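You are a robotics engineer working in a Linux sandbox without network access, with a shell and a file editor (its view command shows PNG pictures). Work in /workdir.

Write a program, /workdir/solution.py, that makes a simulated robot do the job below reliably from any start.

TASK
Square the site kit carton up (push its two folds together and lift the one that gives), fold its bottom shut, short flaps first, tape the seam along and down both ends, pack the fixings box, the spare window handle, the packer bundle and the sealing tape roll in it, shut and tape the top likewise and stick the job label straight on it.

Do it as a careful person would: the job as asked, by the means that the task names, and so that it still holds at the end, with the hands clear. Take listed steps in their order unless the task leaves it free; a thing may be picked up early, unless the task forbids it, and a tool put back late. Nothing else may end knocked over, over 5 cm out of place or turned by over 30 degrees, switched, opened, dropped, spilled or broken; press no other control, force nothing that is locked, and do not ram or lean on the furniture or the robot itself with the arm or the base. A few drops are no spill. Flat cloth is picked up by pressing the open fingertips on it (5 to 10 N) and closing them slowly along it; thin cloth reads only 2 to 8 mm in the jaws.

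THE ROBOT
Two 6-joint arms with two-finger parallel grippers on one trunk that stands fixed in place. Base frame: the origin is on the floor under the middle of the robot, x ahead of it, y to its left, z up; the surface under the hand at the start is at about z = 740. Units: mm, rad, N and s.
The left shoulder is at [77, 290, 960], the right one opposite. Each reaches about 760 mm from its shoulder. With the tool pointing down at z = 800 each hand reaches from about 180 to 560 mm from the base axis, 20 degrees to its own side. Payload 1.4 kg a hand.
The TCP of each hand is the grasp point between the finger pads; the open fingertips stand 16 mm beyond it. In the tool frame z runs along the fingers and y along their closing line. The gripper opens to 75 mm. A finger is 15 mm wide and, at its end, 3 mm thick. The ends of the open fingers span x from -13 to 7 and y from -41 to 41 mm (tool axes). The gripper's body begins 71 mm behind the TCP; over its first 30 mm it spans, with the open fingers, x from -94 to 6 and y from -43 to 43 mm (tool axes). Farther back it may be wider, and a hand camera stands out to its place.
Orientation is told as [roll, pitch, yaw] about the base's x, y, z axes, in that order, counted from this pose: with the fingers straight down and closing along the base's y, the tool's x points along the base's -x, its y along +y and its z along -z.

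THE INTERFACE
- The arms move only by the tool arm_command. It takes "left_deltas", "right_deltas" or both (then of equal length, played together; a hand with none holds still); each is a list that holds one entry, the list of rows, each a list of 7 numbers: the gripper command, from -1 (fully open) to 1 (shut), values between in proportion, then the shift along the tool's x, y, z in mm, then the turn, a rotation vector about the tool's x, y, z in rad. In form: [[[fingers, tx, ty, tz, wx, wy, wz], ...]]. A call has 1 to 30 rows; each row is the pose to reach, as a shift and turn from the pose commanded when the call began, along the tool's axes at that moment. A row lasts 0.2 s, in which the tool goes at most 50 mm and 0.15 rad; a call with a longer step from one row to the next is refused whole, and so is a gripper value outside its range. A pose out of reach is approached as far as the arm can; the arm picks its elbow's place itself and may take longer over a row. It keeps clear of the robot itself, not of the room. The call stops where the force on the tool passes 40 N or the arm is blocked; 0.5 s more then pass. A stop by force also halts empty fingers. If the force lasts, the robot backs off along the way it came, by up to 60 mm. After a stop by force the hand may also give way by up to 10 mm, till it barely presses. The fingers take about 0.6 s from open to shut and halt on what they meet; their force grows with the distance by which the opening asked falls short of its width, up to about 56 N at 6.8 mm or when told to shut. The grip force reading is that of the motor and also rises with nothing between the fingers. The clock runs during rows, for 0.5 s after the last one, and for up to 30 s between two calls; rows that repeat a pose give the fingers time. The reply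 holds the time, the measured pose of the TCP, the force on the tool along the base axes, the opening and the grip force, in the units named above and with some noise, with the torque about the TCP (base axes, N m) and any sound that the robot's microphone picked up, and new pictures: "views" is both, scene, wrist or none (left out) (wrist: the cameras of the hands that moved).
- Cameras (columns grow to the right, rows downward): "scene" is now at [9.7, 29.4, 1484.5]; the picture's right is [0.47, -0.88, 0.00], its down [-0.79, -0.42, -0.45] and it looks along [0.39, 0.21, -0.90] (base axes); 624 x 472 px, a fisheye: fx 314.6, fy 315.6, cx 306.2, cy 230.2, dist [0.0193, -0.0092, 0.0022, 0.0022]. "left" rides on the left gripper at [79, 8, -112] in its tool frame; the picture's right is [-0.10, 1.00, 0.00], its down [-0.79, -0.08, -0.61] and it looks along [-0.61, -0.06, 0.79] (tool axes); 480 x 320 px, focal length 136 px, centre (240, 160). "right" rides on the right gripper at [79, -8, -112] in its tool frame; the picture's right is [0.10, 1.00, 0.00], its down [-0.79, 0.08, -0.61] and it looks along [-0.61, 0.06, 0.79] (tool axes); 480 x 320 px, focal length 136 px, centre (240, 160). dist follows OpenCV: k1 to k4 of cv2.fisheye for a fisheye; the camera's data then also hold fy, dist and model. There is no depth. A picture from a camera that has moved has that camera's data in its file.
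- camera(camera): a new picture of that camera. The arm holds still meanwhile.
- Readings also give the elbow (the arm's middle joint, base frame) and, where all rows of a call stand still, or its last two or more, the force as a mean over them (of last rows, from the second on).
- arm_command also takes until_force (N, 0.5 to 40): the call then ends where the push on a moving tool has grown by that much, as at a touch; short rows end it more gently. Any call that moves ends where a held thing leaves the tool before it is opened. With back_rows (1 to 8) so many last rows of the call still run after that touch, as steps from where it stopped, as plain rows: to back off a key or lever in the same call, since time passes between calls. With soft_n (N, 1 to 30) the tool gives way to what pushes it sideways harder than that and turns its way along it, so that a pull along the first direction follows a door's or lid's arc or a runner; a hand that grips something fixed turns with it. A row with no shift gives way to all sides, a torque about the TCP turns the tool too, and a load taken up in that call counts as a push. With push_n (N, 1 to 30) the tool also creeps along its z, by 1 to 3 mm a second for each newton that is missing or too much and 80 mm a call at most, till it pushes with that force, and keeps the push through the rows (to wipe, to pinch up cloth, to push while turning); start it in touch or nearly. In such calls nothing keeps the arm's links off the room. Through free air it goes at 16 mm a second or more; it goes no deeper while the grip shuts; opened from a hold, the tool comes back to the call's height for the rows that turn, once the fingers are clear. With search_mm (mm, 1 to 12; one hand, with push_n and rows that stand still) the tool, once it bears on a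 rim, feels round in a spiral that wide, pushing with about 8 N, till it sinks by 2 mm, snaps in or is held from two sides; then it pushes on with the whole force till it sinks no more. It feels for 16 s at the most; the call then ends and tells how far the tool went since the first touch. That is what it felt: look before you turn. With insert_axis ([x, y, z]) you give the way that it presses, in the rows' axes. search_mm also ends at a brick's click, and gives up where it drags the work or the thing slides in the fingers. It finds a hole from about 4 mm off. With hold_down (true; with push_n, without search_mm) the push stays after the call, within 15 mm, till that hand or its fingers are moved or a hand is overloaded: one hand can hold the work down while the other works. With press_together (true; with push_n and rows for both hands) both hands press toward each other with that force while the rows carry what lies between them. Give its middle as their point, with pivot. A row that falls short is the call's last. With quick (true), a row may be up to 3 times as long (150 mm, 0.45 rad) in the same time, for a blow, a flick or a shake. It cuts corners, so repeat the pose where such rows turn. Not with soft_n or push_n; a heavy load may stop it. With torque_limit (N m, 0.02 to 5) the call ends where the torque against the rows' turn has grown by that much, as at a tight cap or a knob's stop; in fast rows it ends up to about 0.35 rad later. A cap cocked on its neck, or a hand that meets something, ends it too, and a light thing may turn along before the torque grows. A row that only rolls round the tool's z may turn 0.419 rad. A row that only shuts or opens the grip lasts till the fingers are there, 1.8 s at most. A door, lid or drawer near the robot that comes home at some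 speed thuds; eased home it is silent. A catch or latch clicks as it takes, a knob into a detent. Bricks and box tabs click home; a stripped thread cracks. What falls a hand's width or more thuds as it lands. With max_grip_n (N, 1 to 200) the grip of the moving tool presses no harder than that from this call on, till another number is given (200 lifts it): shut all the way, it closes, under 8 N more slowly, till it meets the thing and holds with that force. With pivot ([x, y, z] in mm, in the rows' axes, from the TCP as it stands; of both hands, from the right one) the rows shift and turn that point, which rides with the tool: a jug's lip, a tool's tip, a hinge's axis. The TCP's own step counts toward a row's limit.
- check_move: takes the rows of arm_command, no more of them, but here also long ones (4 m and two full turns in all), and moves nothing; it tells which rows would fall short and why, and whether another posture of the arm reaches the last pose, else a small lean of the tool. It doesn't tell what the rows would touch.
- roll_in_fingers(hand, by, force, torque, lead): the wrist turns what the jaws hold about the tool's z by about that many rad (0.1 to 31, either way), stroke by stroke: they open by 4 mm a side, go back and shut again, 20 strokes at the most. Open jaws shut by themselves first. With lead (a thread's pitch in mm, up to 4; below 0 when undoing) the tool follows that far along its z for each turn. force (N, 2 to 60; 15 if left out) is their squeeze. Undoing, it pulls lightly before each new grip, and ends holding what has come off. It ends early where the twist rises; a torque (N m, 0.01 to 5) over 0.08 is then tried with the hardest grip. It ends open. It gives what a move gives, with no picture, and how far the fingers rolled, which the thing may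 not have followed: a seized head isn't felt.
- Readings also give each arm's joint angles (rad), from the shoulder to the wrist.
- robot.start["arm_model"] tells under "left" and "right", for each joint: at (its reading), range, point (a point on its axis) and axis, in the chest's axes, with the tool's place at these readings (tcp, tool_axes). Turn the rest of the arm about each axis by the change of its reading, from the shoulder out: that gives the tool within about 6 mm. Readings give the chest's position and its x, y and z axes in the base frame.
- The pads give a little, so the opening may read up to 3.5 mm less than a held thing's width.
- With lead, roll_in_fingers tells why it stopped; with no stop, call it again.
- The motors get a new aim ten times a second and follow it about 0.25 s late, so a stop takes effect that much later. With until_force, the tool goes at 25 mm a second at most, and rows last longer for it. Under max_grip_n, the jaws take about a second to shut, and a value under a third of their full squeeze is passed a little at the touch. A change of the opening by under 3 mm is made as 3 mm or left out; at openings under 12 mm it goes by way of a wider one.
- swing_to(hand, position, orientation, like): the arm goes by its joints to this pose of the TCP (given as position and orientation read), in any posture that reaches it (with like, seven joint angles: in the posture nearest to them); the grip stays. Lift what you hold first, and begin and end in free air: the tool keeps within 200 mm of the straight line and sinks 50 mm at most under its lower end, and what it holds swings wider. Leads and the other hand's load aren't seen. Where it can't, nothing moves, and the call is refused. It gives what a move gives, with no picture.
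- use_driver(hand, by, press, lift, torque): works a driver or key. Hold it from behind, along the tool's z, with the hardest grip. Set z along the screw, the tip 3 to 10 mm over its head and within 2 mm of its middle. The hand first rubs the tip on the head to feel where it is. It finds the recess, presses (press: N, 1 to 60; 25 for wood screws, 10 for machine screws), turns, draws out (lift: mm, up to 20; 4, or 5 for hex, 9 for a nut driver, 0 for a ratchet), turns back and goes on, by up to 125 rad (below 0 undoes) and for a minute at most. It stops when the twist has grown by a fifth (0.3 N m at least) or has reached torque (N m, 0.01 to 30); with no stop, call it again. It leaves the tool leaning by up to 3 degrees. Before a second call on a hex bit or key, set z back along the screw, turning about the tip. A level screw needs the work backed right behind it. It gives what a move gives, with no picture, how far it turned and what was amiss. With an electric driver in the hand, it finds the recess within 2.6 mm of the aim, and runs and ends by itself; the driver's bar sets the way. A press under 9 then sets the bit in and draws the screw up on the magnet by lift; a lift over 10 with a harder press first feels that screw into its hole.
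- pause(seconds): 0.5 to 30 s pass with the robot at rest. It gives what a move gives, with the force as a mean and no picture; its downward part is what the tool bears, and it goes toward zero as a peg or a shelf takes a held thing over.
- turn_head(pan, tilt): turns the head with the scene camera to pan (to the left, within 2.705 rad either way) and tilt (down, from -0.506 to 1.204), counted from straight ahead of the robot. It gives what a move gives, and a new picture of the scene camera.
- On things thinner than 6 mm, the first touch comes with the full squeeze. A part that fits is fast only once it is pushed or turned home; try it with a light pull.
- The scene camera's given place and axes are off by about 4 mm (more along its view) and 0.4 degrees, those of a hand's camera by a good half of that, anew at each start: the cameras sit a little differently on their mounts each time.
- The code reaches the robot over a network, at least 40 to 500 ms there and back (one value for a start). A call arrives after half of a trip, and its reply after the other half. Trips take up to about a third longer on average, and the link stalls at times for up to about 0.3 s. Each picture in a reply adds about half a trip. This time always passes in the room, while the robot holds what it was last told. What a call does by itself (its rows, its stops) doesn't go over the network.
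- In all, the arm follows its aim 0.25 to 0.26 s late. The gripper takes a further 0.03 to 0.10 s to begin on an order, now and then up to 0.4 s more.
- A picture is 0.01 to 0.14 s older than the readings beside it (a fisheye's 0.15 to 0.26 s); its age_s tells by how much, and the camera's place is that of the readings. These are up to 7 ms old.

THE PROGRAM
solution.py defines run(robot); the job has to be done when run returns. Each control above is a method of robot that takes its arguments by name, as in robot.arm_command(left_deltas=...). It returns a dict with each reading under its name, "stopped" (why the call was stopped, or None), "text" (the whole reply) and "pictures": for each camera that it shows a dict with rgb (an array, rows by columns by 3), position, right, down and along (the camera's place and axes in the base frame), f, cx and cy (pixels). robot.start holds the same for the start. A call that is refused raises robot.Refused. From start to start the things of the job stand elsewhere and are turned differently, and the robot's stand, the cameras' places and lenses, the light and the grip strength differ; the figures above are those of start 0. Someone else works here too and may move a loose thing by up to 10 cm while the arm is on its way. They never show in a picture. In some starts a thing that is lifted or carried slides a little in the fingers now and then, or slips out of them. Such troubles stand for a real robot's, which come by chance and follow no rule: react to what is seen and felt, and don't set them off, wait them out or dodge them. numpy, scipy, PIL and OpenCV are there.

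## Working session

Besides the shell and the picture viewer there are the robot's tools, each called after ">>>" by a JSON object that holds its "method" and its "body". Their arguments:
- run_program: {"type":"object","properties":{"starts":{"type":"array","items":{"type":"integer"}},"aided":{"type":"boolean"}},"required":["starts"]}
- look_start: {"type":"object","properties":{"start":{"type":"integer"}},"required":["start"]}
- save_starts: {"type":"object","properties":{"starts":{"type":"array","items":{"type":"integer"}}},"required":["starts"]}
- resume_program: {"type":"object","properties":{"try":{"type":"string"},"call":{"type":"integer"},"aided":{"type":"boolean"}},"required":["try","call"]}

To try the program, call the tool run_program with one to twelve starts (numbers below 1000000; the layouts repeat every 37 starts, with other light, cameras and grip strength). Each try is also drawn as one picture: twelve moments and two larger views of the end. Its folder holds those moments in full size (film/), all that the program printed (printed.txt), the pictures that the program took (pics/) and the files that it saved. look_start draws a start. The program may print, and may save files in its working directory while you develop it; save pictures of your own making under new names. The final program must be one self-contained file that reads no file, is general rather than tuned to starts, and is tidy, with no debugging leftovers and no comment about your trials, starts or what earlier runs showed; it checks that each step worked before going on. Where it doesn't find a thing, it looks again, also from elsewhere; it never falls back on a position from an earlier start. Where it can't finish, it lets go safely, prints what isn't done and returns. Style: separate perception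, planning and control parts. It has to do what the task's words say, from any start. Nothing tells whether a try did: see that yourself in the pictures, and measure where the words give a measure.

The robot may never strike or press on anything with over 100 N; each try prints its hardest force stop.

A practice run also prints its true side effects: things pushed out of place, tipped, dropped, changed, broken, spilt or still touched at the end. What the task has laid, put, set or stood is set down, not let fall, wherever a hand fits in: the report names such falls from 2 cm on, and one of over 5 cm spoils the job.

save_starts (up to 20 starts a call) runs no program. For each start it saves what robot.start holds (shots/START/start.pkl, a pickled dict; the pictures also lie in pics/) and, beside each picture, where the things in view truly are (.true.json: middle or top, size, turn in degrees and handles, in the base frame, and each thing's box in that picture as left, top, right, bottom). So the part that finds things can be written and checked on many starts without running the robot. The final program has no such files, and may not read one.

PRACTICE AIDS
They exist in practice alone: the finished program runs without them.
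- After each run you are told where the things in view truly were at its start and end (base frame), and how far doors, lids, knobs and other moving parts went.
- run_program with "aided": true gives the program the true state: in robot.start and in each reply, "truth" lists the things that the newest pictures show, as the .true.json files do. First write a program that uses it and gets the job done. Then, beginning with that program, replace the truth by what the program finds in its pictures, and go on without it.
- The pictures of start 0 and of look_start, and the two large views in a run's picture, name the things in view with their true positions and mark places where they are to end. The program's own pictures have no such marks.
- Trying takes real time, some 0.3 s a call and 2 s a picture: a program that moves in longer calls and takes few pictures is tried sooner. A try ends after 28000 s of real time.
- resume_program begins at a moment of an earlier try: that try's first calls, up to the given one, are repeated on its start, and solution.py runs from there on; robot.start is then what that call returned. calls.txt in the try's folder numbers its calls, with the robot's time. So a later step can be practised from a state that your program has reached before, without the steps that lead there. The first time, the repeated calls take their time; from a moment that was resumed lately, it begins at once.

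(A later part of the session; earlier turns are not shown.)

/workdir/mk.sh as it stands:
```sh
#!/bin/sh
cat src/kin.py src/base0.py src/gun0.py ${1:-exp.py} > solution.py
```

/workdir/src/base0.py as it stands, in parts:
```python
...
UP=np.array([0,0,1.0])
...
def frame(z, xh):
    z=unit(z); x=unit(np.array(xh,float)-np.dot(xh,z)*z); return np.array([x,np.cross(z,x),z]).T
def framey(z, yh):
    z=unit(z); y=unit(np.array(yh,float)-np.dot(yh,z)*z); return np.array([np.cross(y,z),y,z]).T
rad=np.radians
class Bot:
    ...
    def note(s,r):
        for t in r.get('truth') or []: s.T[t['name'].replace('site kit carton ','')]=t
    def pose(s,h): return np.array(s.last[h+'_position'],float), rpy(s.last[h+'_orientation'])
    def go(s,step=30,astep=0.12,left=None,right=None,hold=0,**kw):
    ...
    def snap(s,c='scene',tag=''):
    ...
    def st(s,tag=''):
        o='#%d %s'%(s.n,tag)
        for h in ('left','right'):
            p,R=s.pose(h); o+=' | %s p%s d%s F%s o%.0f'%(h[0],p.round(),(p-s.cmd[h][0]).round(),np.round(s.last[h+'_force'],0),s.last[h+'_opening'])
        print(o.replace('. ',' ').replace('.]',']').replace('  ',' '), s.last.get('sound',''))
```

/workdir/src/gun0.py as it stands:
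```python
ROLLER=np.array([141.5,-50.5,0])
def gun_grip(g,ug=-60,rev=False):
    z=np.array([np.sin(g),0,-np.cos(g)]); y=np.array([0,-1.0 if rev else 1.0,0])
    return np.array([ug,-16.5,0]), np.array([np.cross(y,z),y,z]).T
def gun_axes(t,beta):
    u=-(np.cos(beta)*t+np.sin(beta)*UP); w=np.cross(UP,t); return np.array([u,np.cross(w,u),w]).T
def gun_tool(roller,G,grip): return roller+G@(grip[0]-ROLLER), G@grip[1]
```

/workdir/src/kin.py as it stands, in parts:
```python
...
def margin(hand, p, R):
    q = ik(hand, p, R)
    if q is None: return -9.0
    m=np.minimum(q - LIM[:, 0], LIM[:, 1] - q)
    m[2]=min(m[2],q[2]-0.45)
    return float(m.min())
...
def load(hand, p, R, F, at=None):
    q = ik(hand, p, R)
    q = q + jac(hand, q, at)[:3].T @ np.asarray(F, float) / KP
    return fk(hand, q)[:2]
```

>>> {"method": "run_program", "body": {"starts": [3], "aided": true}}

```text
start 3: the program ran to its end; ended at 68 s after 38 calls; force stops 0; side effects: site gun is still touched; picture: runs/020_start3/film.png
truly, at the start (base frame, mm): fixings box middle [391.0, 160.0, 756.0], turned 27.0 degrees; site kit carton inside top [413.0, -34.0, 818.0], turned -91.0 degrees; spare window handle middle [500.0, 365.0, 749.0], turned 68.0 degrees; packer bundle middle [597.0, 163.0, 752.0], turned 154.0 degrees; sealing tape roll middle [398.0, 319.0, 750.0], turned -102.0 degrees; job label middle [707.0, 185.0, 815.0], turned -100.0 degrees; site kit carton front bottom flap middle [369.0, -33.0, 742.0], turned to 0.0 degrees (shut 90.0, open 0.0); site kit carton left bottom flap middle [373.0, 2.0, 748.0], turned to 0.0 degrees (shut 90.0, open 0.0); site kit carton back bottom flap middle [367.0, -183.0, 751.0], turned to 0.0 degrees (shut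 90.0, open 0.0); site kit carton left wall middle [456.0, 1.0, 748.0], turned to 2.0 degrees (shut 90.0, open 0.0); site kit carton back wall middle [453.0, -184.0, 751.0], turned to 178.0 degrees (shut 90.0, open 0.0); site kit carton front top flap middle [541.0, -35.0, 742.0], turned to 0.0 degrees (shut 90.0, open 0.0); site kit carton left top flap middle [538.0, 0.0, 748.0], turned to 0.0 degrees (shut 90.0, open 0.0); site kit carton back top flap middle [540.0, -185.0, 751.0], turned to 0.0 degrees (shut 90.0, open 0.0)
truly, at the end (base frame, mm): fixings box middle [391.0, 160.0, 756.0], turned 27.0 degrees; site kit carton inside top [413.0, -34.0, 818.0], turned -91.0 degrees; sealing tape roll middle [398.0, 319.0, 750.0], turned -102.0 degrees; job label middle [707.0, 185.0, 815.0], turned -100.0 degrees; red tape gun middle [325.0, -133.0, 849.0], turned 93.0 degrees; site kit carton back bottom flap middle [367.0, -183.0, 751.0], turned to 0.0 degrees (shut 90.0, open 0.0); site kit carton back wall middle [453.0, -184.0, 751.0], turned to 178.0 degrees (shut 90.0, open 0.0); site kit carton left bottom flap middle [373.0, 2.0, 748.0], turned to 0.0 degrees (shut 90.0, open 0.0); site kit carton left wall middle [456.0, 1.0, 748.0], turned to 2.0 degrees (shut 90.0, open 0.0); site kit carton front bottom flap middle [369.0, -33.0, 742.0], turned to 0.0 degrees (shut 90.0, open 0.0); site kit carton left top flap middle [538.0, 0.0, 748.0], turned to 0.0 degrees (shut 90.0, open 0.0); site kit carton back top flap middle [540.0, -185.0, 751.0], turned to 0.0 degrees (shut 90.0, open 0.0); site kit carton front top flap middle [541.0, -35.0, 742.0], turned to 0.0 degrees (shut 90.0, open 0.0); label feeder middle [732.0, 181.0, 777.0], turned -100.0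 degrees
truly, parts that move: site kit carton front bottom flap turns from 90 (shut) to 0 (open) degrees: 0 at the start, 0 to 0 on the way, 0 at the end; site kit carton left bottom flap turns from 90 (shut) to 0 (open) degrees: 0 at the start, 0 to 0 on the way, 0 at the end; site kit carton back bottom flap turns from 90 (shut) to 0 (open) degrees: 0 at the start, 0 to 0 on the way, 0 at the end; site kit carton left wall turns from 90 (shut) to 0 (open) degrees: 2 at the start, 2 to 2 on the way, 2 at the end; site kit carton back wall turns from 90 (shut) to 0 (open) degrees: 178 at the start, 178 to 178 on the way, 178 at the end; site kit carton front top flap turns from 90 (shut) to 0 (open) degrees: 0 at the start, 0 to 0 on the way, 0 at the end; site kit carton left top flap turns from 90 (shut) to 0 (open) degrees: 0 at the start, 0 to 0 on the way, 0 at the end; site kit carton back top flap turns from 90 (shut) to 0 (open) degrees: 0 at the start, 0 to 0 on the way, 0 at the end
#2  [scene] in[413. -34. 818.]/-91 lw=2
[ 494. -465.  769.] 3.0
#5 gripped | l p[ 298 380 1000] d[-2 0 0] F[-2 -0 -0] o75 | r p[ 434 -488 770] d[ 4 -3 6] F[ 0 -0 2] o22 
turn to 40.079734830498644
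#6 turned | l p[ 298 380 1000] d[-2 0 0] F[-0 -1 -1] o75 | r p[ 366 -512 769] d[ 1 -3 5] F[-0 -0 2] o22 
#9  [scene] in[413. -34. 818.]/-91
[ 403. -447.  769.] 42.0
[-0.67  0.4   1.75  0.99  1.57  1.74]
#12 rev [right] in[413. -34. 818.]/-91
#14 gripped | l p[ 298 380 1000] d[-2 0 0] F[-1 -0 -0] o75 | r p[ 379 -499 770] d[ 4 -5 6] F[-1 0 3] o22 
#15 held [right] in[413. -34. 818.]/-91
#16 lifted | l p[ 298 380 1000] d[-2 0 0] F[-1 -1 0] o75 | r p[ 377 -494 914] d[ -8 -4 -19] F[ 1 -0 -7] o22 
#20  [left] in[413. -34. 818.]/-91 lw=2
#20 | l p[439 85 866] d[2 2 8] F[1 1 1] o75 | r p[ 346 -171 850] d[ -6 -9 -12] F[ 2 1 -4] o22 
#24  [left] in[413. -34. 818.]/-91 lw=2
#24 | l p[438 84 825] d[1 0 7] F[-0 -1 1] o75 | r p[ 347 -171 850] d[ -5 -9 -12] F[ 2 0 -5] o22 
#28  [left] in[413. -34. 818.]/-91 lw=2
#28 | l p[443 59 796] d[3 2 6] F[ 1 -1 1] o75 | r p[ 347 -171 850] d[ -5 -8 -12] F[ 1 0 -4] o22 
#32  [left] in[413. -34. 818.]/-91 lw=2
#32 | l p[448 72 823] d[-5 1 1] F[-3 1 2] o75 | r p[ 346 -171 850] d[ -6 -9 -12] F[ 2 1 -4] o22 
#36  [left] in[413. -34. 818.]/-91 lw=2
#36 | l p[409 -42 906] d[-3 4 -2] F[-2 2 0] o75 | r p[ 346 -171 850] d[ -6 -9 -12] F[ 1 1 -5] o22
```

```bash
cd /workdir && rm -f tmp/m.png && ./sheet.py 020 3 1.75 4-8
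```

```text
(no output)
```

View /workdir/tmp/m.png

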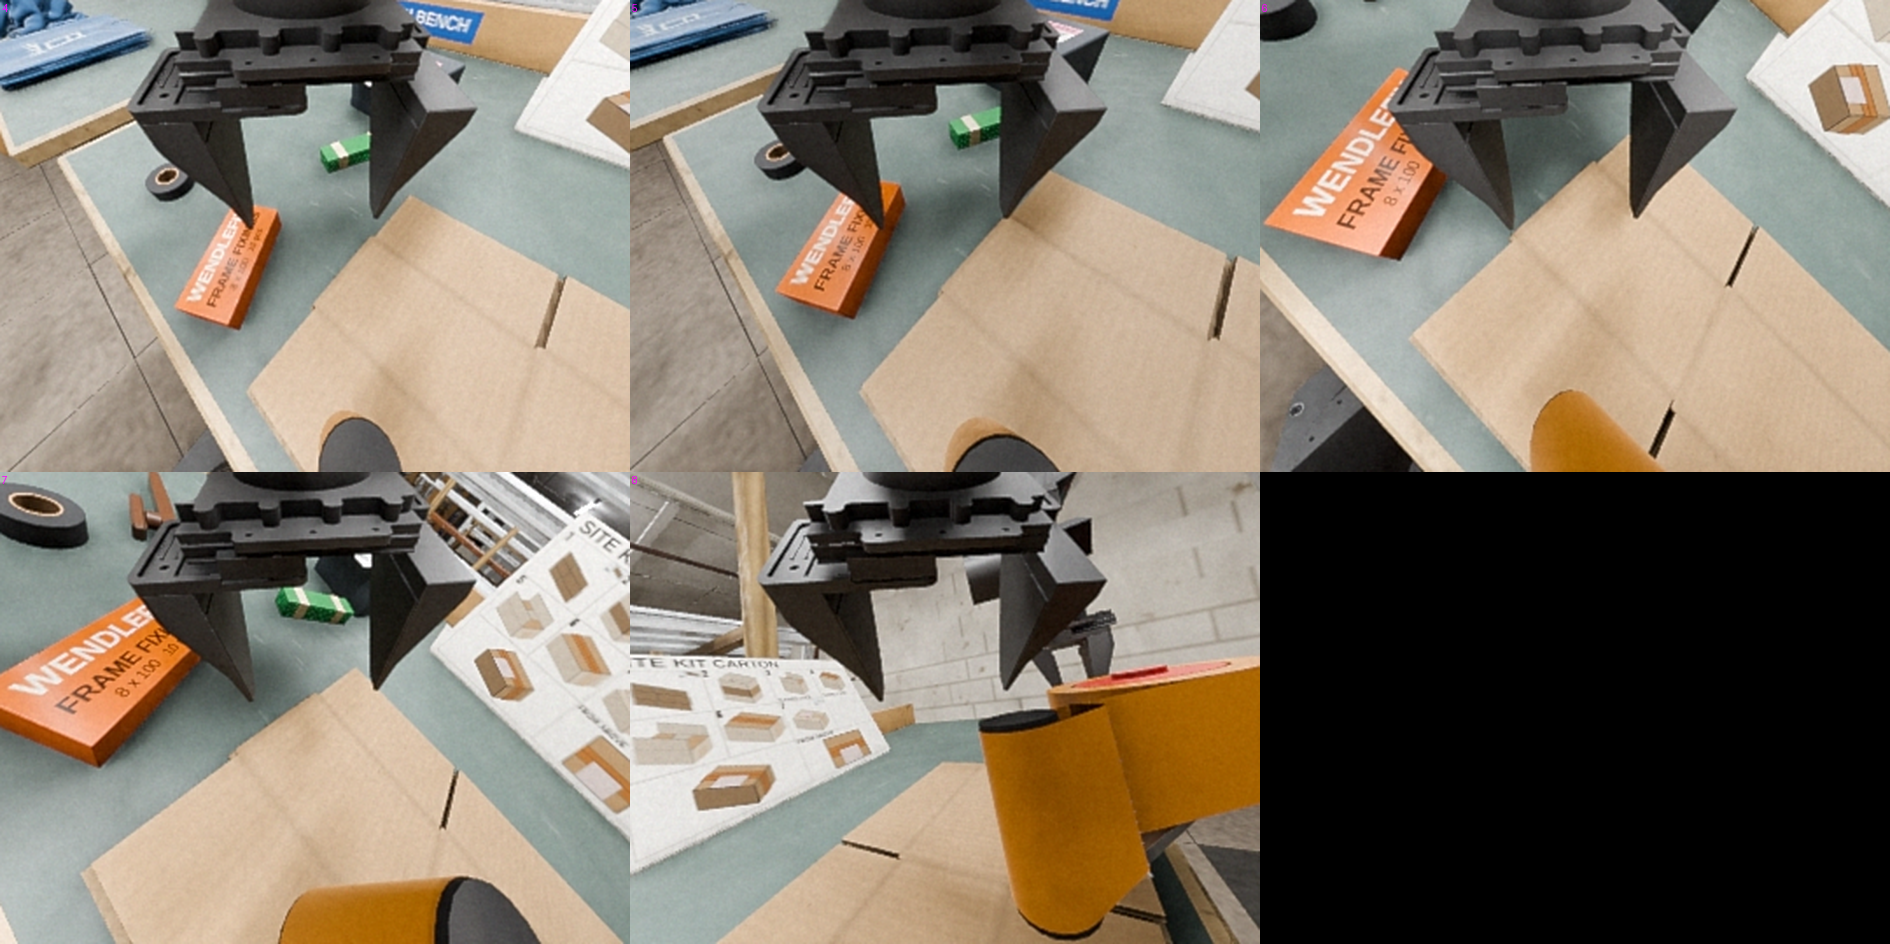

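```bash
cd /workdir
ls runs/012_start3; sed -n '/^def run/,$p' runs/012_start3/solution.py 2>/dev/null; cat runs/012_start3/printed.txt | cut -c1-200
```

```text
calls.txt
film
film.png
log.pkl
pics
printed.txt
solution.py
def run(robot):
    b=Bot(robot)
    robot.turn_head(pan=-0.2,tilt=1.0)
    b.g['left']=b.g['right']=1
    tip=np.array([-3,0,16.])
    tp=lambda h:b.pose(h)[0]+b.pose(h)[1]@tip
    tL,tR=35,12
    t=b.T['inside']; a=rad(t['yaw']); ex=np.array([np.cos(a),np.sin(a),0]); ey=np.cross(UP,ex)
    o=np.array(t['top'])*[1,1,0]+42*ey+740*UP    # front wall centre; ex to the right, ey away
    A=o-110*ex; B=o+110*ex; C=B+150*ex
    def L(p,F=0*UP,tL=tL):
        RL=framey(-UP*np.cos(rad(tL))+ex*np.sin(rad(tL))+0.2*ey,-ex); return load('left',p-RL@tip,RL,F,p)
    def Rr(p,F=0*UP,tR=tR):
        RR=framey(-UP*np.cos(rad(tR))-ex*np.sin(rad(tR))+0.1*ey,-ex); return load('right',p-RR@tip,RR,F,p)
    b.go(left=L(A-20*ex+50*UP),right=Rr(C+20*ex+50*UP))
    b.go(left=L(A-18*ex+5*UP,-2*UP),right=Rr(C+18*ex+2*UP,-2*UP),step=10); b.st('down %d %d'%(tL,tR))
    a=A+(tp('left')-A)*UP; c=C+(tp('right')-C)*UP
    b.go(left=L(a+15*ex,3*ex-3*UP),right=Rr(c-15*ex,-3*ex-3*UP),step=4); b.st('touch')
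    a=tp('left'); c=tp('right')
    b.go(left=L(a,27*ex-4*UP),right=Rr(c,-27*ex-4*UP),step=5); b.st('push')
    arc=lambda th:c+150*((np.cos(rad(th))-1)*ex+np.sin(rad(th))*UP)
    def at(th):
        F=np.interp(th,[0,8,20,40,70,130],[27,25,14,7,4,3]); tl=np.interp(th,[40,110],[35,60]); tr=np.interp(th,[40,130],[12,45])
        return L(a,F*ex-5*UP,tl),Rr(arc(th),-F*ex+np.interp(th,[0,8,20],[-4,2,0])*UP,tr)
    last=0
    for th in (8,20,40,70,90,-1,110,-1,130,-1):
        if th<0:
            b.go(right=Rr(arc(40)+60*UP+20*ex),step=8); b.snap(tag='free'); robot.pause(seconds=5); b.snap(tag='free'); last=50; continue
        w=[at(x) for x in np.linspace(last,th,6)]; last=th
        b.go(left=[x[0] for x in w],right=[x[1] for x in w],step=6); b.st('th%d'%th); b.snap(tag='th%d'%th)
#2 down 35 12 | l p[449 106 762] d[ 3 -0 12] F[-5 3 6] o0 | r p[ 447 -319 760] d[ 4 -2 7] F[-0 0 1] o0 
#3 touch | l p[446 82 763] d[ 3 18 6] F[-4 9 8] o0 | r p[ 444 -294 756] d[ 3 -24  2] F[-1 -6 3] o0 
#4 push | l p[443 75 766] d[ 30 89 -47] F[ 1 23 5] o0 | r p[ 443 -286 757] d[ 26 -114 -25] F[ 4 -25  4] o0 
#5 th8 | l p[443 75 765] d[ 29 81 -37] F[ 1 24 6] o0 | r p[ 447 -286 776] d[ 20 -111 -37] F[ -0 -23 -1] o0 
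#6 th8 [scene] in[412. -29. 824.]/-90 lw=2
#7 th20 | l p[444 79 764] d[ 17 44 -10] F[-2 12 6] o0 | r p[ 447 -288 801] d[ 10 -70 -20] F[ 0 -14  0] o0 
#8 th20 [scene] in[412. -23. 832.]/-90 lw=2
#9 th40 | l p[444 82 764] d[13 19 6] F[2 7 6] o0 | r p[ 448 -272 847] d[ 5 -47 -12] F[-1 -7 -1] o0 
#10 th40 [scene] in[412. -30. 824.]/-89 lw=32
#11 th70 | l p[443 87 762] d[12 7 15] F[-0 6 8] o0 | r p[ 444 -194 893] d[ -0 -13 -8] F[-3 -2 0] o0 
#12 th70 [scene] in[412. -33. 821.]/-90 lw=73
#13 th90 | l p[443 90 762] d[11 7 18] F[-0 5 7] o0 | r p[ 444 -146 905] d[ -1 -12 -5] F[ 2 -4 1] o0 
#14 th90 [scene] in[412. -16. 843.]/-90 lw=80
#16 free [scene] in[415. -39. 818.]/-89 lw=27 fbf=1
#17 free [scene] in[415. -39. 818.]/-89 lw=27 fbf=1
#19 th110 | l p[455 83 763] d[22 -2 23] F[0 2 8] o0 | r p[448 -90 907] d[ 2 -4 6] F[ 0 -1 1] o0 
#20 th110 [scene] in[415. -43. 818.]/-90 lw=26 fbf=1
#22 free [scene] in[415. -43. 818.]/-90 lw=26 fbf=1
#23 free [scene] in[415. -43. 818.]/-90 lw=26 fbf=1
#25 th130 | l p[453 81 762] d[20 -5 22] F[ 0 -2 4] o0 | r p[450 -48 880] d[ 4 -2 7] F[ 1 -0 1] o0 
#26 th130 [scene] in[415. -47. 818.]/-90 lw=26 fbf=1
#28 free [scene] in[415. -47. 818.]/-90 lw=26 fbf=1
#29 free [scene] in[415. -47. 818.]/-90 lw=26 fbf=1
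```

```bash
cd /workdir && python3 - <<'EOF'
import json,glob
o=[]
for n in range(37):
    for f in glob.glob('shots/%d/pics/*.true.json'%n):
        T={t['name']:t for t in json.load(open(f))['things']}
        if 'site kit carton left wall' in T: o.append((n,T['site kit carton left wall']['now'])); break
print(o)
EOF
cat > exp.py <<'EOF'
TIP=np.array([-3,0,16.])
def run(robot):
    b=Bot(robot)
    robot.turn_head(pan=-0.2,tilt=1.0)
    b.g['left']=b.g['right']=1
    tp=lambda h:b.pose(h)[0]+b.pose(h)[1]@TIP
    def lw():
        r=robot.camera(camera='scene'); b.note(r); return b.T['left wall']['now'], b.T['inside']['top']
    for tL,tR,hR,F in ((35,35,6,18),(35,35,3,18),(35,35,9,18),(45,45,5,18),(35,12,0,18),(35,35,6,12)):
        t=b.T['inside']; a=rad(t['yaw']); ex=np.array([np.cos(a),np.sin(a),0]); ey=np.cross(UP,ex)
        o=np.array(t['top'])*[1,1,0]+42*ey+740*UP
        A=o-110*ex; B=o+110*ex; C=B+150*ex
        def L(p,F=0*UP):
            RL=framey(-UP*np.cos(rad(tL))+ex*np.sin(rad(tL))+0.1*ey,-ex); return load('left',p-RL@TIP,RL,F,p)
        def Rr(p,F=0*UP):
            RR=framey(-UP*np.cos(rad(tR))-ex*np.sin(rad(tR))+0.1*ey,-ex); return load('right',p-RR@TIP,RR,F,p)
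        b.go(left=L(A-20*ex+50*UP),right=Rr(C+20*ex+50*UP))
        b.go(left=L(A-18*ex+2*UP,-3*UP),right=Rr(C+18*ex+2*UP,-3*UP),step=8)
        a=A+(tp('left')-A)*UP; c=C+(tp('right')-C)*UP; z0=c[2]
        if hR:
            off=0
            for i in range(6):
                b.go(right=Rr(c+16*ex+(hR+off)*UP),step=8); e=z0+hR-tp('right')[2]
                if abs(e)<0.8: break
                off+=e
            c=c+(hR+off)*UP
        print('TRIAL',tL,tR,hR,F,'table z',a[2].round(1),z0.round(1),'h',(tp('right')[2]-z0).round(1))
        b.go(left=L(a+10*ex,3*ex-3*UP),right=Rr(c-10*ex,-3*ex-(0 if hR else 3)*UP),step=4); print('  touch h',(tp('right')[2]-z0).round(1),(tp('left')[2]-a[2]).round(1),np.linalg.norm(tp('right')-tp('left')).round(1))
        a=tp('left'); c=tp('right')
        b.go(left=L(a,F*ex-4*UP),right=Rr(c,-F*ex),step=5); print('  push h',(tp('right')[2]-z0).round(1),(tp('left')[2]-a[2]).round(1),np.linalg.norm(tp('right')-tp('left')).round(1),lw())
        for h in (12,30):
            b.go(left=L(a,F*ex-4*UP),right=Rr(c+h*UP,-F*ex+UP),step=5); print('  lift h',(tp('right')[2]-z0).round(1),(tp('left')[2]-a[2]).round(1),np.linalg.norm(tp('right')-tp('left')).round(1),lw())
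            if b.T['left wall']['now']>10: break
        b.go(left=L(a,-1*UP),right=Rr(c+3*UP),step=8)
        b.go(left=[L(a-15*ex+5*UP),L(a-25*ex+50*UP)],right=[Rr(c+15*ex+5*UP),Rr(c+25*ex+50*UP)]); print('  free',lw())
        if b.T['left wall']['now']>2.5:
            b.go(right=[Rr(C-110*ex+60*UP),Rr(C-110*ex+5*UP,-6*UP),Rr(C-110*ex+60*UP)],step=10); print('  flattened',lw())
EOF
./mk.sh
```

```text
[(0, 2.0), (1, 2.0), (2, 2.0), (3, 2.0), (4, 2.0), (5, 2.0), (6, 2.0), (7, 2.0), (8, 2.0), (9, 2.0), (10, 2.0), (11, 2.0), (12, 2.0), (13, 2.0), (14, 2.0), (15, 2.0), (16, 2.0), (17, 2.0), (18, 2.0), (19, 2.0), (20, 2.0), (21, 2.0), (22, 2.0), (23, 2.0), (24, 2.0), (25, 2.0), (26, 2.0), (27, 2.0), (28, 2.0), (29, 2.0), (30, 2.0), (31, 2.0), (32, 2.0), (33, 2.0), (34, 2.0), (35, 2.0), (36, 2.0)]
```

>>> {"method": "run_program", "body": {"starts": [3], "aided": true}}

```text
start 3: the program ran to its end; ended at 126 s after 92 calls; force stops 0; side effects: none; picture: runs/021_start3/film.png
truly, at the start (base frame, mm): fixings box middle [391.0, 160.0, 756.0], turned 27.0 degrees; site kit carton inside top [413.0, -34.0, 818.0], turned -91.0 degrees; spare window handle middle [500.0, 365.0, 749.0], turned 68.0 degrees; packer bundle middle [597.0, 163.0, 752.0], turned 154.0 degrees; sealing tape roll middle [398.0, 319.0, 750.0], turned -102.0 degrees; job label middle [707.0, 185.0, 815.0], turned -100.0 degrees; site kit carton front bottom flap middle [369.0, -33.0, 742.0], turned to 0.0 degrees (shut 90.0, open 0.0); site kit carton left bottom flap middle [373.0, 2.0, 748.0], turned to 0.0 degrees (shut 90.0, open 0.0); site kit carton back bottom flap middle [367.0, -183.0, 751.0], turned to 0.0 degrees (shut 90.0, open 0.0); site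 kit carton left wall middle [456.0, 1.0, 748.0], turned to 2.0 degrees (shut 90.0, open 0.0); site kit carton back wall middle [453.0, -184.0, 751.0], turned to 178.0 degrees (shut 90.0, open 0.0); site kit carton front top flap middle [541.0, -35.0, 742.0], turned to 0.0 degrees (shut 90.0, open 0.0); site kit carton left top flap middle [538.0, 0.0, 748.0], turned to 0.0 degrees (shut 90.0, open 0.0); site kit carton back top flap middle [540.0, -185.0, 751.0], turned to 0.0 degrees (shut 90.0, open 0.0)
truly, at the end (base frame, mm): fixings box middle [391.0, 160.0, 756.0], turned 27.0 degrees; site kit carton inside top [413.0, -67.0, 818.0], turned -89.0 degrees; spare window handle middle [500.0, 365.0, 749.0], turned 68.0 degrees; packer bundle middle [597.0, 163.0, 752.0], turned 154.0 degrees; sealing tape roll middle [398.0, 319.0, 750.0], turned -102.0 degrees; job label middle [707.0, 185.0, 815.0], turned -100.0 degrees; site kit carton right wall middle [458.0, -251.0, 744.0], turned to 2.0 degrees (shut 90.0, open 0.0); site kit carton left wall middle [455.0, -31.0, 748.0], turned to 2.0 degrees (shut 90.0, open 0.0); site kit carton right bottom flap middle [375.0, -252.0, 744.0], turned to 0.0 degrees (shut 90.0, open 0.0); site kit carton left bottom flap middle [373.0, -32.0, 748.0], turned to 0.0 degrees (shut 90.0, open 0.0); site kit carton back wall middle [457.0, -216.0, 751.0], turned to 178.0 degrees (shut 90.0, open 0.0); site kit carton left top flap middle [537.0, -30.0, 748.0], turned to 0.0 degrees (shut 90.0, open 0.0); site kit carton back bottom flap middle [371.0, -217.0, 751.0], turned to 0.0 degrees (shut 90.0, open 0.0); red tape gun middle [493.0, -464.0, 769.0], turned 3.0 degrees; site kit carton front bottom flap middle [369.0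, -67.0, 742.0], turned to 0.1 degrees (shut 90.0, open 0.0); site kit carton back top flap middle [543.0, -215.0, 751.0], turned to 0.0 degrees (shut 90.0, open 0.0)
truly, parts that move: site kit carton front bottom flap turns from 90 (shut) to 0 (open) degrees: 0 at the start, 0 to 0.1 on the way, 0.1 at the end; site kit carton left bottom flap turns from 90 (shut) to 0 (open) degrees: 0 at the start, 0 to 0 on the way, 0 at the end; site kit carton back bottom flap turns from 90 (shut) to 0 (open) degrees: 0 at the start, 0 to 0 on the way, 0 at the end; site kit carton left wall turns from 90 (shut) to 0 (open) degrees: 2 at the start, 2 to 15.5 on the way, 2 at the end; site kit carton back wall turns from 90 (shut) to 0 (open) degrees: 178 at the start, 164.5 to 178 on the way, 178 at the end; site kit carton front top flap turns from 90 (shut) to 0 (open) degrees: 0 at the start, 0 to 0.1 on the way, 0.1 at the end; site kit carton left top flap turns from 90 (shut) to 0 (open) degrees: 0 at the start, 0 to 0 on the way, 0 at the end; site kit carton back top flap turns from 90 (shut) to 0 (open) degrees: 0 at the start, 0 to 0 on the way, 0 at the end
TRIAL 35 35 6 18 table z 747.3 741.4 h 6.6
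  touch h 10.5 1.2 366.7
  push h 11.2 1.7 357.5 (2.4, [414.0, -26.0, 818.0])
  lift h 22.0 1.6 356.9 (6.4, [414.0, -26.0, 818.0])
  lift h 43.8 1.6 354.3 (15.5, [413.0, -26.0, 818.0])
  free (2.0, [414.0, -27.0, 818.0])
TRIAL 35 35 3 18 table z 747.7 741.3 h 2.3
  touch h 4.3 1.1 366.7
  push h 4.5 1.8 357.6 (2.0, [412.0, -21.0, 819.0])
  lift h 11.9 1.7 356.9 (4.6, [413.0, -21.0, 819.0])
  lift h 34.7 1.7 355.3 (13.4, [412.0, -21.0, 819.0])
  free (2.0, [413.0, -22.0, 818.0])
TRIAL 35 35 9 18 table z 747.4 741.3 h 8.9
  touch h 14.2 1.4 343.9
  push h 40.3 24.3 209.8 (2.0, [413.0, -60.0, 818.0])
  lift h 52.7 24.2 209.2 (2.0, [413.0, -60.0, 818.0])
  lift h 70.7 24.2 211.7 (2.0, [413.0, -60.0, 818.0])
  free (2.0, [413.0, -60.0, 818.0])
TRIAL 45 45 5 18 table z 749.9 753.6 h 4.3
  touch h 4.7 2.0 339.1
  push h 32.3 20.0 221.0 (2.0, [412.0, -92.0, 818.0])
  lift h 44.8 20.1 220.6 (2.0, [412.0, -92.0, 818.0])
  lift h 62.3 20.2 222.9 (2.0, [412.0, -92.0, 818.0])
  free (2.0, [416.0, -65.0, 818.0])
TRIAL 35 12 0 18 table z 748.4 741.0 h 0.0
  touch h -0.2 1.3 366.1
  push h 1.3 2.2 355.5 (2.2, [413.0, -68.0, 819.0])
  lift h 6.0 2.1 355.3 (3.5, [413.0, -68.0, 819.0])
  lift h 29.2 2.1 353.0 (12.6, [413.0, -68.0, 818.0])
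  free (2.0, [413.0, -69.0, 818.0])
TRIAL 35 35 6 12 table z 748.4 743.8 h 5.9
  touch h 13.2 1.6 342.7
  push h 28.1 11.2 252.6 (2.0, [411.0, -101.0, 818.0])
  lift h 40.1 11.6 251.2 (2.0, [411.0, -101.0, 818.0])
  lift h 56.8 11.7 252.3 (2.0, [411.0, -101.0, 818.0])
  free (2.0, [413.0, -67.0, 818.0])
```

```bash
cd /workdir && cat runs/021*/printed.txt | cut -c1-200
```

```text
TRIAL 35 35 6 18 table z 747.3 741.4 h 6.6
  touch h 10.5 1.2 366.7
  push h 11.2 1.7 357.5 (2.4, [414.0, -26.0, 818.0])
  lift h 22.0 1.6 356.9 (6.4, [414.0, -26.0, 818.0])
  lift h 43.8 1.6 354.3 (15.5, [413.0, -26.0, 818.0])
  free (2.0, [414.0, -27.0, 818.0])
TRIAL 35 35 3 18 table z 747.7 741.3 h 2.3
  touch h 4.3 1.1 366.7
  push h 4.5 1.8 357.6 (2.0, [412.0, -21.0, 819.0])
  lift h 11.9 1.7 356.9 (4.6, [413.0, -21.0, 819.0])
  lift h 34.7 1.7 355.3 (13.4, [412.0, -21.0, 819.0])
  free (2.0, [413.0, -22.0, 818.0])
TRIAL 35 35 9 18 table z 747.4 741.3 h 8.9
  touch h 14.2 1.4 343.9
  push h 40.3 24.3 209.8 (2.0, [413.0, -60.0, 818.0])
  lift h 52.7 24.2 209.2 (2.0, [413.0, -60.0, 818.0])
  lift h 70.7 24.2 211.7 (2.0, [413.0, -60.0, 818.0])
  free (2.0, [413.0, -60.0, 818.0])
TRIAL 45 45 5 18 table z 749.9 753.6 h 4.3
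  touch h 4.7 2.0 339.1
  push h 32.3 20.0 221.0 (2.0, [412.0, -92.0, 818.0])
  lift h 44.8 20.1 220.6 (2.0, [412.0, -92.0, 818.0])
  lift h 62.3 20.2 222.9 (2.0, [412.0, -92.0, 818.0])
  free (2.0, [416.0, -65.0, 818.0])
TRIAL 35 12 0 18 table z 748.4 741.0 h 0.0
  touch h -0.2 1.3 366.1
  push h 1.3 2.2 355.5 (2.2, [413.0, -68.0, 819.0])
  lift h 6.0 2.1 355.3 (3.5, [413.0, -68.0, 819.0])
  lift h 29.2 2.1 353.0 (12.6, [413.0, -68.0, 818.0])
  free (2.0, [413.0, -69.0, 818.0])
TRIAL 35 35 6 12 table z 748.4 743.8 h 5.9
  touch h 13.2 1.6 342.7
  push h 28.1 11.2 252.6 (2.0, [411.0, -101.0, 818.0])
  lift h 40.1 11.6 251.2 (2.0, [411.0, -101.0, 818.0])
  lift h 56.8 11.7 252.3 (2.0, [411.0, -101.0, 818.0])
  free (2.0, [413.0, -67.0, 818.0])
```

```bash
cd /workdir
cat > exp_sq.py <<'EOF'
TIP=np.array([-3,0,16.])
def square(b,over=143,log=True):
    robot=b.r
    robot.turn_head(pan=-0.2,tilt=1.0)
    b.g['left']=b.g['right']=1
    tp=lambda h:b.pose(h)[0]+b.pose(h)[1]@TIP
    t=b.T['inside']; a=rad(t['yaw']); ex=np.array([np.cos(a),np.sin(a),0]); ey=np.cross(UP,ex)
    o=np.array(t['top'])*[1,1,0]+42*ey+740*UP
    A=o-110*ex; B=o+110*ex; C=B+150*ex
    def L(p,F=0*UP,tL=35):
        RL=framey(-UP*np.cos(rad(tL))+ex*np.sin(rad(tL))+0.1*ey,-ex); return load('left',p-RL@TIP,RL,F,p)
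    def Rr(p,F=0*UP,tR=12,s=0,ty=0.1):
        RR=framey(-UP*np.cos(rad(tR))-ex*np.sin(rad(tR))+ty*ey,-ex); return load('right',p-RR@(TIP+[0,0.42*s,-s]),RR,F,p)
    b.go(left=L(A-20*ex+50*UP),right=Rr(C+20*ex+50*UP))
    b.go(left=L(A-18*ex+2*UP,-3*UP),right=Rr(C+18*ex+2*UP,-3*UP),step=8)
    a=A+(tp('left')-A)*UP; c=C+(tp('right')-C)*UP
    b.go(left=L(a+10*ex,3*ex-3*UP),right=Rr(c-10*ex,-3*ex-3*UP),step=4)
    a=tp('left'); c=tp('right')
    b.go(left=L(a,18*ex-4*UP),right=Rr(c,-18*ex),step=5); a=tp('left'); c=tp('right')
    arc=lambda th:c+150*((np.cos(rad(th))-1)*ex+np.sin(rad(th))*UP)
    def at(th):
        N=np.interp(th,[0,10,30,60,105,145],[18,16,9,6,5,2]); T=np.interp(th,[0,55],[1,4])
        e=np.cos(rad(th))*ex+np.sin(rad(th))*UP; n=np.cos(rad(th))*UP-np.sin(rad(th))*ex
        F=-N*e+T*n
        tl=np.interp(th,[40,90],[35,50]); tr=np.interp(th,[30,100],[12,-25]); s=np.interp(th,[20,70],[0,20])
        l=L(a,-(F@ex)*ex-4*UP,tl) if th<=100 else L(a-(th-100)*5*ex+(th-100)*UP,tL=50)
        return l,Rr(arc(th),F,tr,s,np.interp(th,[30,100],[0.1,0.4]))
    last=0
    for th in (12,30,60,85,100,115,130,over):
        w=[at(x) for x in np.linspace(last,th,6)]; last=th
        b.go(left=[x[0] for x in w],right=[x[1] for x in w],step=6)
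        if log: b.st('th%d'%th); b.snap(tag='th%d'%th)
    b.go(right=[at(x)[1] for x in (130,110)]+[Rr(arc(100)+50*UP+20*ex,tR=0,ty=0.4)],step=10); b.snap(tag='free')
EOF
cat > exp.py <<'EOF'
def run(robot):
    b=Bot(robot); square(b); robot.pause(seconds=10); b.snap()
EOF
cat exp_sq.py exp.py > tmp/e.py; ./mk.sh tmp/e.py
```

```text
(no output)
```

>>> {"method": "run_program", "body": {"starts": [3], "aided": true}}

```text
start 3: the program ran to its end; ended at 55 s after 25 calls; force stops 0; side effects: none; picture: runs/022_start3/film.png
truly, at the start (base frame, mm): fixings box middle [391.0, 160.0, 756.0], turned 27.0 degrees; site kit carton inside top [413.0, -34.0, 818.0], turned -91.0 degrees; spare window handle middle [500.0, 365.0, 749.0], turned 68.0 degrees; packer bundle middle [597.0, 163.0, 752.0], turned 154.0 degrees; sealing tape roll middle [398.0, 319.0, 750.0], turned -102.0 degrees; job label middle [707.0, 185.0, 815.0], turned -100.0 degrees; site kit carton front bottom flap middle [369.0, -33.0, 742.0], turned to 0.0 degrees (shut 90.0, open 0.0); site kit carton left bottom flap middle [373.0, 2.0, 748.0], turned to 0.0 degrees (shut 90.0, open 0.0); site kit carton back bottom flap middle [367.0, -183.0, 751.0], turned to 0.0 degrees (shut 90.0, open 0.0); site kit carton left wall middle [456.0, 1.0, 748.0], turned to 2.0 degrees (shut 90.0, open 0.0); site kit carton back wall middle [453.0, -184.0, 751.0], turned to 178.0 degrees (shut 90.0, open 0.0); site kit carton front top flap middle [541.0, -35.0, 742.0], turned to 0.0 degrees (shut 90.0, open 0.0); site kit carton left top flap middle [538.0, 0.0, 748.0], turned to 0.0 degrees (shut 90.0, open 0.0); site kit carton back top flap middle [540.0, -185.0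, 751.0], turned to 0.0 degrees (shut 90.0, open 0.0)
truly, at the end (base frame, mm): site kit carton middle [460.0, -20.0, 742.0], turned -93.0 degrees; fixings box middle [460.0, 225.0, 756.0], turned -5.0 degrees; site kit carton inside top [418.0, -18.0, 818.0], turned -93.0 degrees; spare window handle middle [500.0, 365.0, 749.0], turned 68.0 degrees; packer bundle middle [597.0, 163.0, 752.0], turned 154.0 degrees; sealing tape roll middle [398.0, 319.0, 750.0], turned -102.0 degrees; job label middle [707.0, 185.0, 815.0], turned -100.0 degrees; site kit carton right wall middle [454.0, -132.0, 819.0], turned to 89.6 degrees (shut 90.0, open 0.0); site kit carton back wall middle [460.0, -21.0, 895.0], turned to 90.4 degrees (shut 90.0, open 0.0); site kit carton right bottom flap middle [372.0, -128.0, 818.0], turned to -0.0 degrees (shut 90.0, open 0.0); site kit carton back bottom flap middle [374.0, -17.0, 895.0], turned to 0.0 degrees (shut 90.0, open 0.0); site kit carton right top flap middle [537.0, -136.0, 818.0], turned to -0.0 degrees (shut 90.0, open 0.0); site kit carton back top flap middle [546.0, -25.0, 895.0], turned to -0.0 degrees (shut 90.0, open 0.0); site kit carton left wall middle [465.0, 91.0, 819.0], turned to 89.6 degrees (shut 90.0, open 0.0); site kit carton left bottom flap middle [383.0, 95.0, 819.0], turned to 0.0 degrees (shut 90.0, open 0.0); site kit carton left top flap middle [548.0, 87.0, 819.0], turned to 1.1 degrees (shut 90.0, open 0.0)
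truly, parts that move: site kit carton front bottom flap turns from 90 (shut) to 0 (open) degrees: 0 at the start, 0 to 0.1 on the way, 0.1 at the end; site kit carton left bottom flap turns from 90 (shut) to 0 (open) degrees: 0 at the start, 0 to 0 on the way, 0 at the end; site kit carton back bottom flap turns from 90 (shut) to 0 (open) degrees: 0 at the start, 0 to 0 on the way, 0 at the end; site kit carton left wall turns from 90 (shut) to 0 (open) degrees: 2 at the start, 2 to 135 on the way, 89.6 at the end; site kit carton back wall turns from 90 (shut) to 0 (open) degrees: 178 at the start, 45 to 178 on the way, 90.4 at the end; site kit carton front top flap turns from 90 (shut) to 0 (open) degrees: 0 at the start, 0 to 0.4 on the way, 0.4 at the end; site kit carton left top flap turns from 90 (shut) to 0 (open) degrees: 0 at the start, 0 to 1.1 on the way, 1.1 at the end; site kit carton back top flap turns from 90 (shut) to 0 (open) degrees: 0 at the start, 0 to 0 on the way, -0 at the end
#5 th12 | l p[445 70 764] d[ 14 54 -19] F[ 2 17 6] o0 | r p[ 443 -298 778] d[ 11 -76 -21] F[ 2 -16 -1] o0 
#6 th12 [scene] in[411. -36. 824.]/-90 lw=2
#7 th30 | l p[446 72 763] d[10 32 -5] F[ 1 10 5] o0 | r p[ 445 -294 817] d[ 7 -57 -14] F[ 0 -12  1] o0 
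#8 th30 [scene] in[412. -27. 835.]/-90 lw=2
#9 th60 | l p[446 77 762] d[10 22 2] F[1 7 4] o0 | r p[ 440 -271 867] d[ -5 -76  2] F[ 3 -14  4] o0 
#10 th60 [scene] in[413. -18. 841.]/-91 lw=13
#11 th85 | l p[445 80 762] d[ 9 15 9] F[1 6 8] o0 | r p[ 436 -177 898] d[ -8 -34 24] F[-3 -6 9] o0 
#12 th85 [scene] in[411. -39. 820.]/-92 lw=76
#13 th100 | l p[449 77 762] d[12 7 13] F[2 4 4] o0 | r p[ 438 -123 880] d[ -4 -13 10] F[-4 -4 1] o0 
#14 th100 [scene] in[414. -45. 821.]/-92 lw=106
#15 th115 | l p[442 144 771] d[-4 -4 -5] F[ 1 -1 -1] o0 | r p[442 -83 863] d[-1 -4 6] F[-3 -3 -0] o0 
#16 th115 [scene] in[416. -40. 818.]/-92 lw=121 ltf=1
#17 th130 | l p[444 216 790] d[-5 -6 -1] F[-2 -3 -0] o0 | r p[444 -57 844] d[ 0 -6 7] F[-3 -4 1] o0 
#18 th130 [scene] in[417. -28. 818.]/-92 lw=131 ltf=1
#19 th143 | l p[451 284 809] d[ 2 -3 5] F[-2 -1 0] o0 | r p[444 -44 832] d[ 1 -14 18] F[-2 -4 3] o0 
#20 th143 [scene] in[418. -19. 818.]/-93 lw=135 ltf=1
#22 free [scene] in[418. -18. 818.]/-93 lw=89 ltf=1
#23  [scene] in[418. -18. 818.]/-93 lw=89 ltf=1
```

```bash
cd /workdir && rm -f tmp/m.png && ./sheet.py 022 4 1.3 all
```

```text
(no output)
```

View /workdir/tmp/m.png

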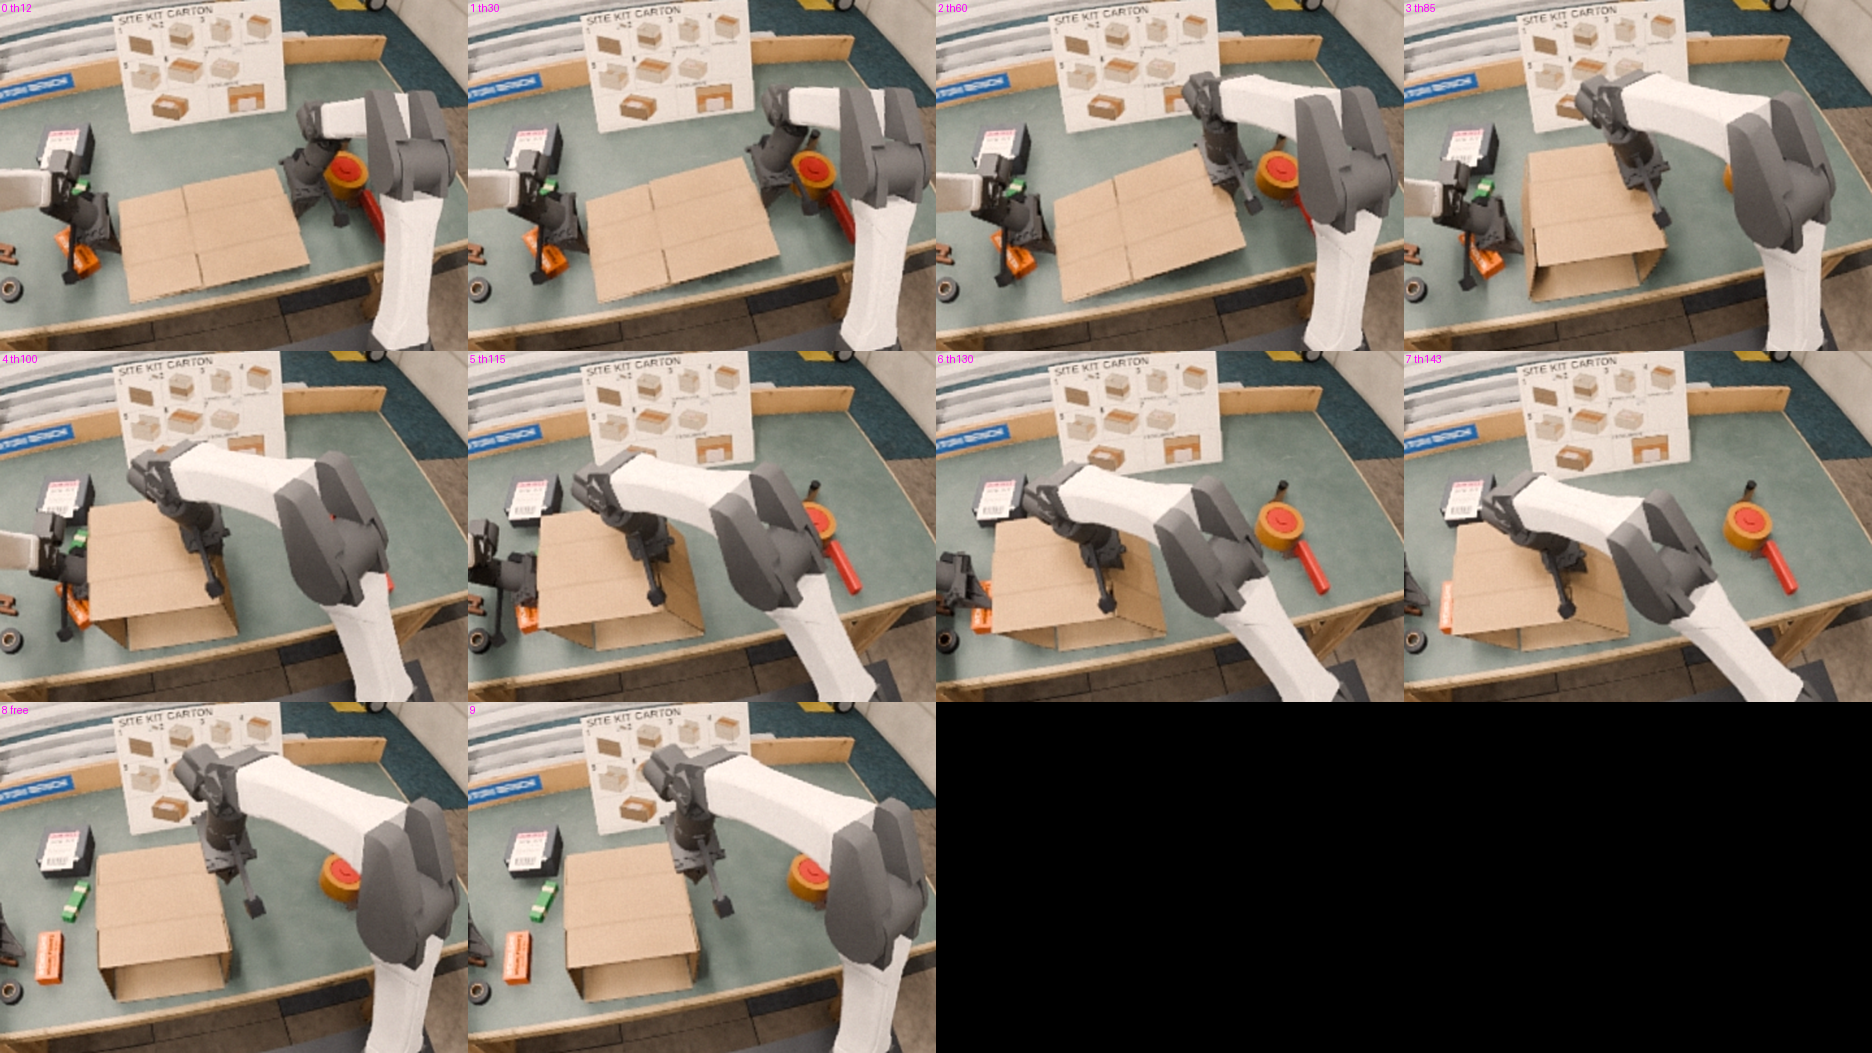

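```bash
cd /workdir
cat > tmp/s2.py <<'EOF'
exec(open('/workdir/src/kin.py').read()); exec(open('/workdir/src/base0.py').read())
TIP=np.array([-3,0,16.]); Y=np.array([0,1.0,0])
def clamp(h,c,p,al,mode):
    s=1 if h=='left' else -1
    d=np.array([np.cos(p),0,-np.sin(p)]); z=-s*np.cos(al)*Y+np.sin(al)*d
    R=framey(z,Y) if mode==0 else frame(z,mode*s*Y)
    return c+s*113.5*Y-R@TIP,R
for mode in (0,1,-1):
 for al in (30,45,55):
  for x in (350,400,460):
   print(mode,al,x,[[round(min(margin(h,*clamp(h,np.array([x,y,z]),rad(p),rad(al),mode)) for h in('left','right')),2) for p,z in ((20,795),(30,818),(75,900),(110,866),(120,866))] for y in (0,-60)])
EOF
python3 tmp/s2.py
```

```text
0 30 350 [[-0.29, 0.18, 0.52, 0.47, 0.45], [-0.3, 0.09, 0.47, 0.38, 0.22]]
0 30 400 [[-0.04, 0.37, 0.51, 0.47, 0.31], [-0.07, 0.28, 0.47, 0.25, 0.06]]
0 30 460 [[0.2, 0.56, 0.51, 0.29, 0.02], [0.16, 0.41, 0.47, 0.02, -0.25]]
0 45 350 [[-0.42, 0.14, 0.82, 0.55, 0.34], [-0.36, 0.12, 0.75, 0.38, 0.19]]
0 45 400 [[-0.13, 0.34, 0.8, 0.39, 0.16], [-0.08, 0.32, 0.75, 0.24, 0.02]]
0 45 460 [[0.12, 0.54, 0.8, 0.12, -9.0], [0.14, 0.52, 0.75, -0.02, -9.0]]
0 55 350 [[-0.42, 0.11, 0.91, 0.45, 0.25], [-0.51, 0.05, 0.91, 0.35, 0.15]]
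0 55 400 [[-0.14, 0.29, 0.99, 0.3, 0.05], [-0.16, 0.25, 0.88, 0.2, -0.03]]
0 55 460 [[0.11, 0.53, 0.88, -0.01, -9.0], [0.11, 0.5, 0.79, -0.09, -9.0]]
1 30 350 [[-0.73, -0.28, 0.56, 0.46, 0.43], [-0.62, -0.25, 0.41, 0.38, 0.19]]
1 30 400 [[-0.4, 0.02, 0.55, 0.46, 0.32], [-0.36, -0.01, 0.42, 0.27, 0.06]]
1 30 460 [[-0.1, 0.28, 0.54, 0.36, 0.07], [-0.09, 0.23, 0.43, 0.09, -0.18]]
1 45 350 [[-0.78, -0.22, 0.72, 0.56, 0.34], [-0.92, -0.25, 0.63, 0.38, 0.18]]
1 45 400 [[-0.45, 0.05, 0.84, 0.43, 0.17], [-0.49, 0.09, 0.61, 0.27, 0.03]]
1 45 460 [[-0.14, 0.29, 0.79, 0.21, -0.15], [-0.15, 0.32, 0.59, 0.07, -0.27]]
1 55 350 [[-0.67, -0.04, 0.8, 0.47, 0.24], [-0.97, -0.24, 0.74, 0.36, 0.15]]
1 55 400 [[-0.39, 0.15, 0.89, 0.33, 0.07], [-0.54, 0.09, 0.7, 0.24, -0.01]]
1 55 460 [[-0.12, 0.35, 0.84, 0.09, -9.0], [-0.18, 0.33, 0.67, 0.02, -9.0]]
-1 30 350 [[-0.31, 0.04, 0.43, 0.44, 0.44], [-0.38, -0.1, 0.08, 0.04, 0.06]]
-1 30 400 [[-0.07, 0.26, 0.44, 0.45, 0.42], [-0.14, 0.13, 0.13, 0.11, 0.12]]
-1 30 460 [[0.17, 0.47, 0.45, 0.45, 0.22], [0.11, 0.34, 0.18, 0.16, -0.01]]
-1 45 350 [[-0.53, -0.09, 0.35, 0.37, 0.38], [-0.48, -0.11, 0.09, 0.11, 0.14]]
-1 45 400 [[-0.24, 0.16, 0.37, 0.38, 0.28], [-0.23, 0.12, 0.14, 0.16, 0.14]]
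-1 45 460 [[0.03, 0.39, 0.39, 0.32, 0.06], [0.03, 0.33, 0.19, 0.16, -0.08]]
-1 55 350 [[-0.65, -0.14, 0.28, 0.32, 0.33], [-0.61, -0.05, 0.06, 0.1, 0.14]]
-1 55 400 [[-0.33, 0.13, 0.31, 0.34, 0.18], [-0.28, 0.16, 0.12, 0.15, 0.09]]
-1 55 460 [[-0.04, 0.37, 0.34, 0.22, -0.06], [-0.0, 0.3, 0.17, 0.12, -0.15]]
```

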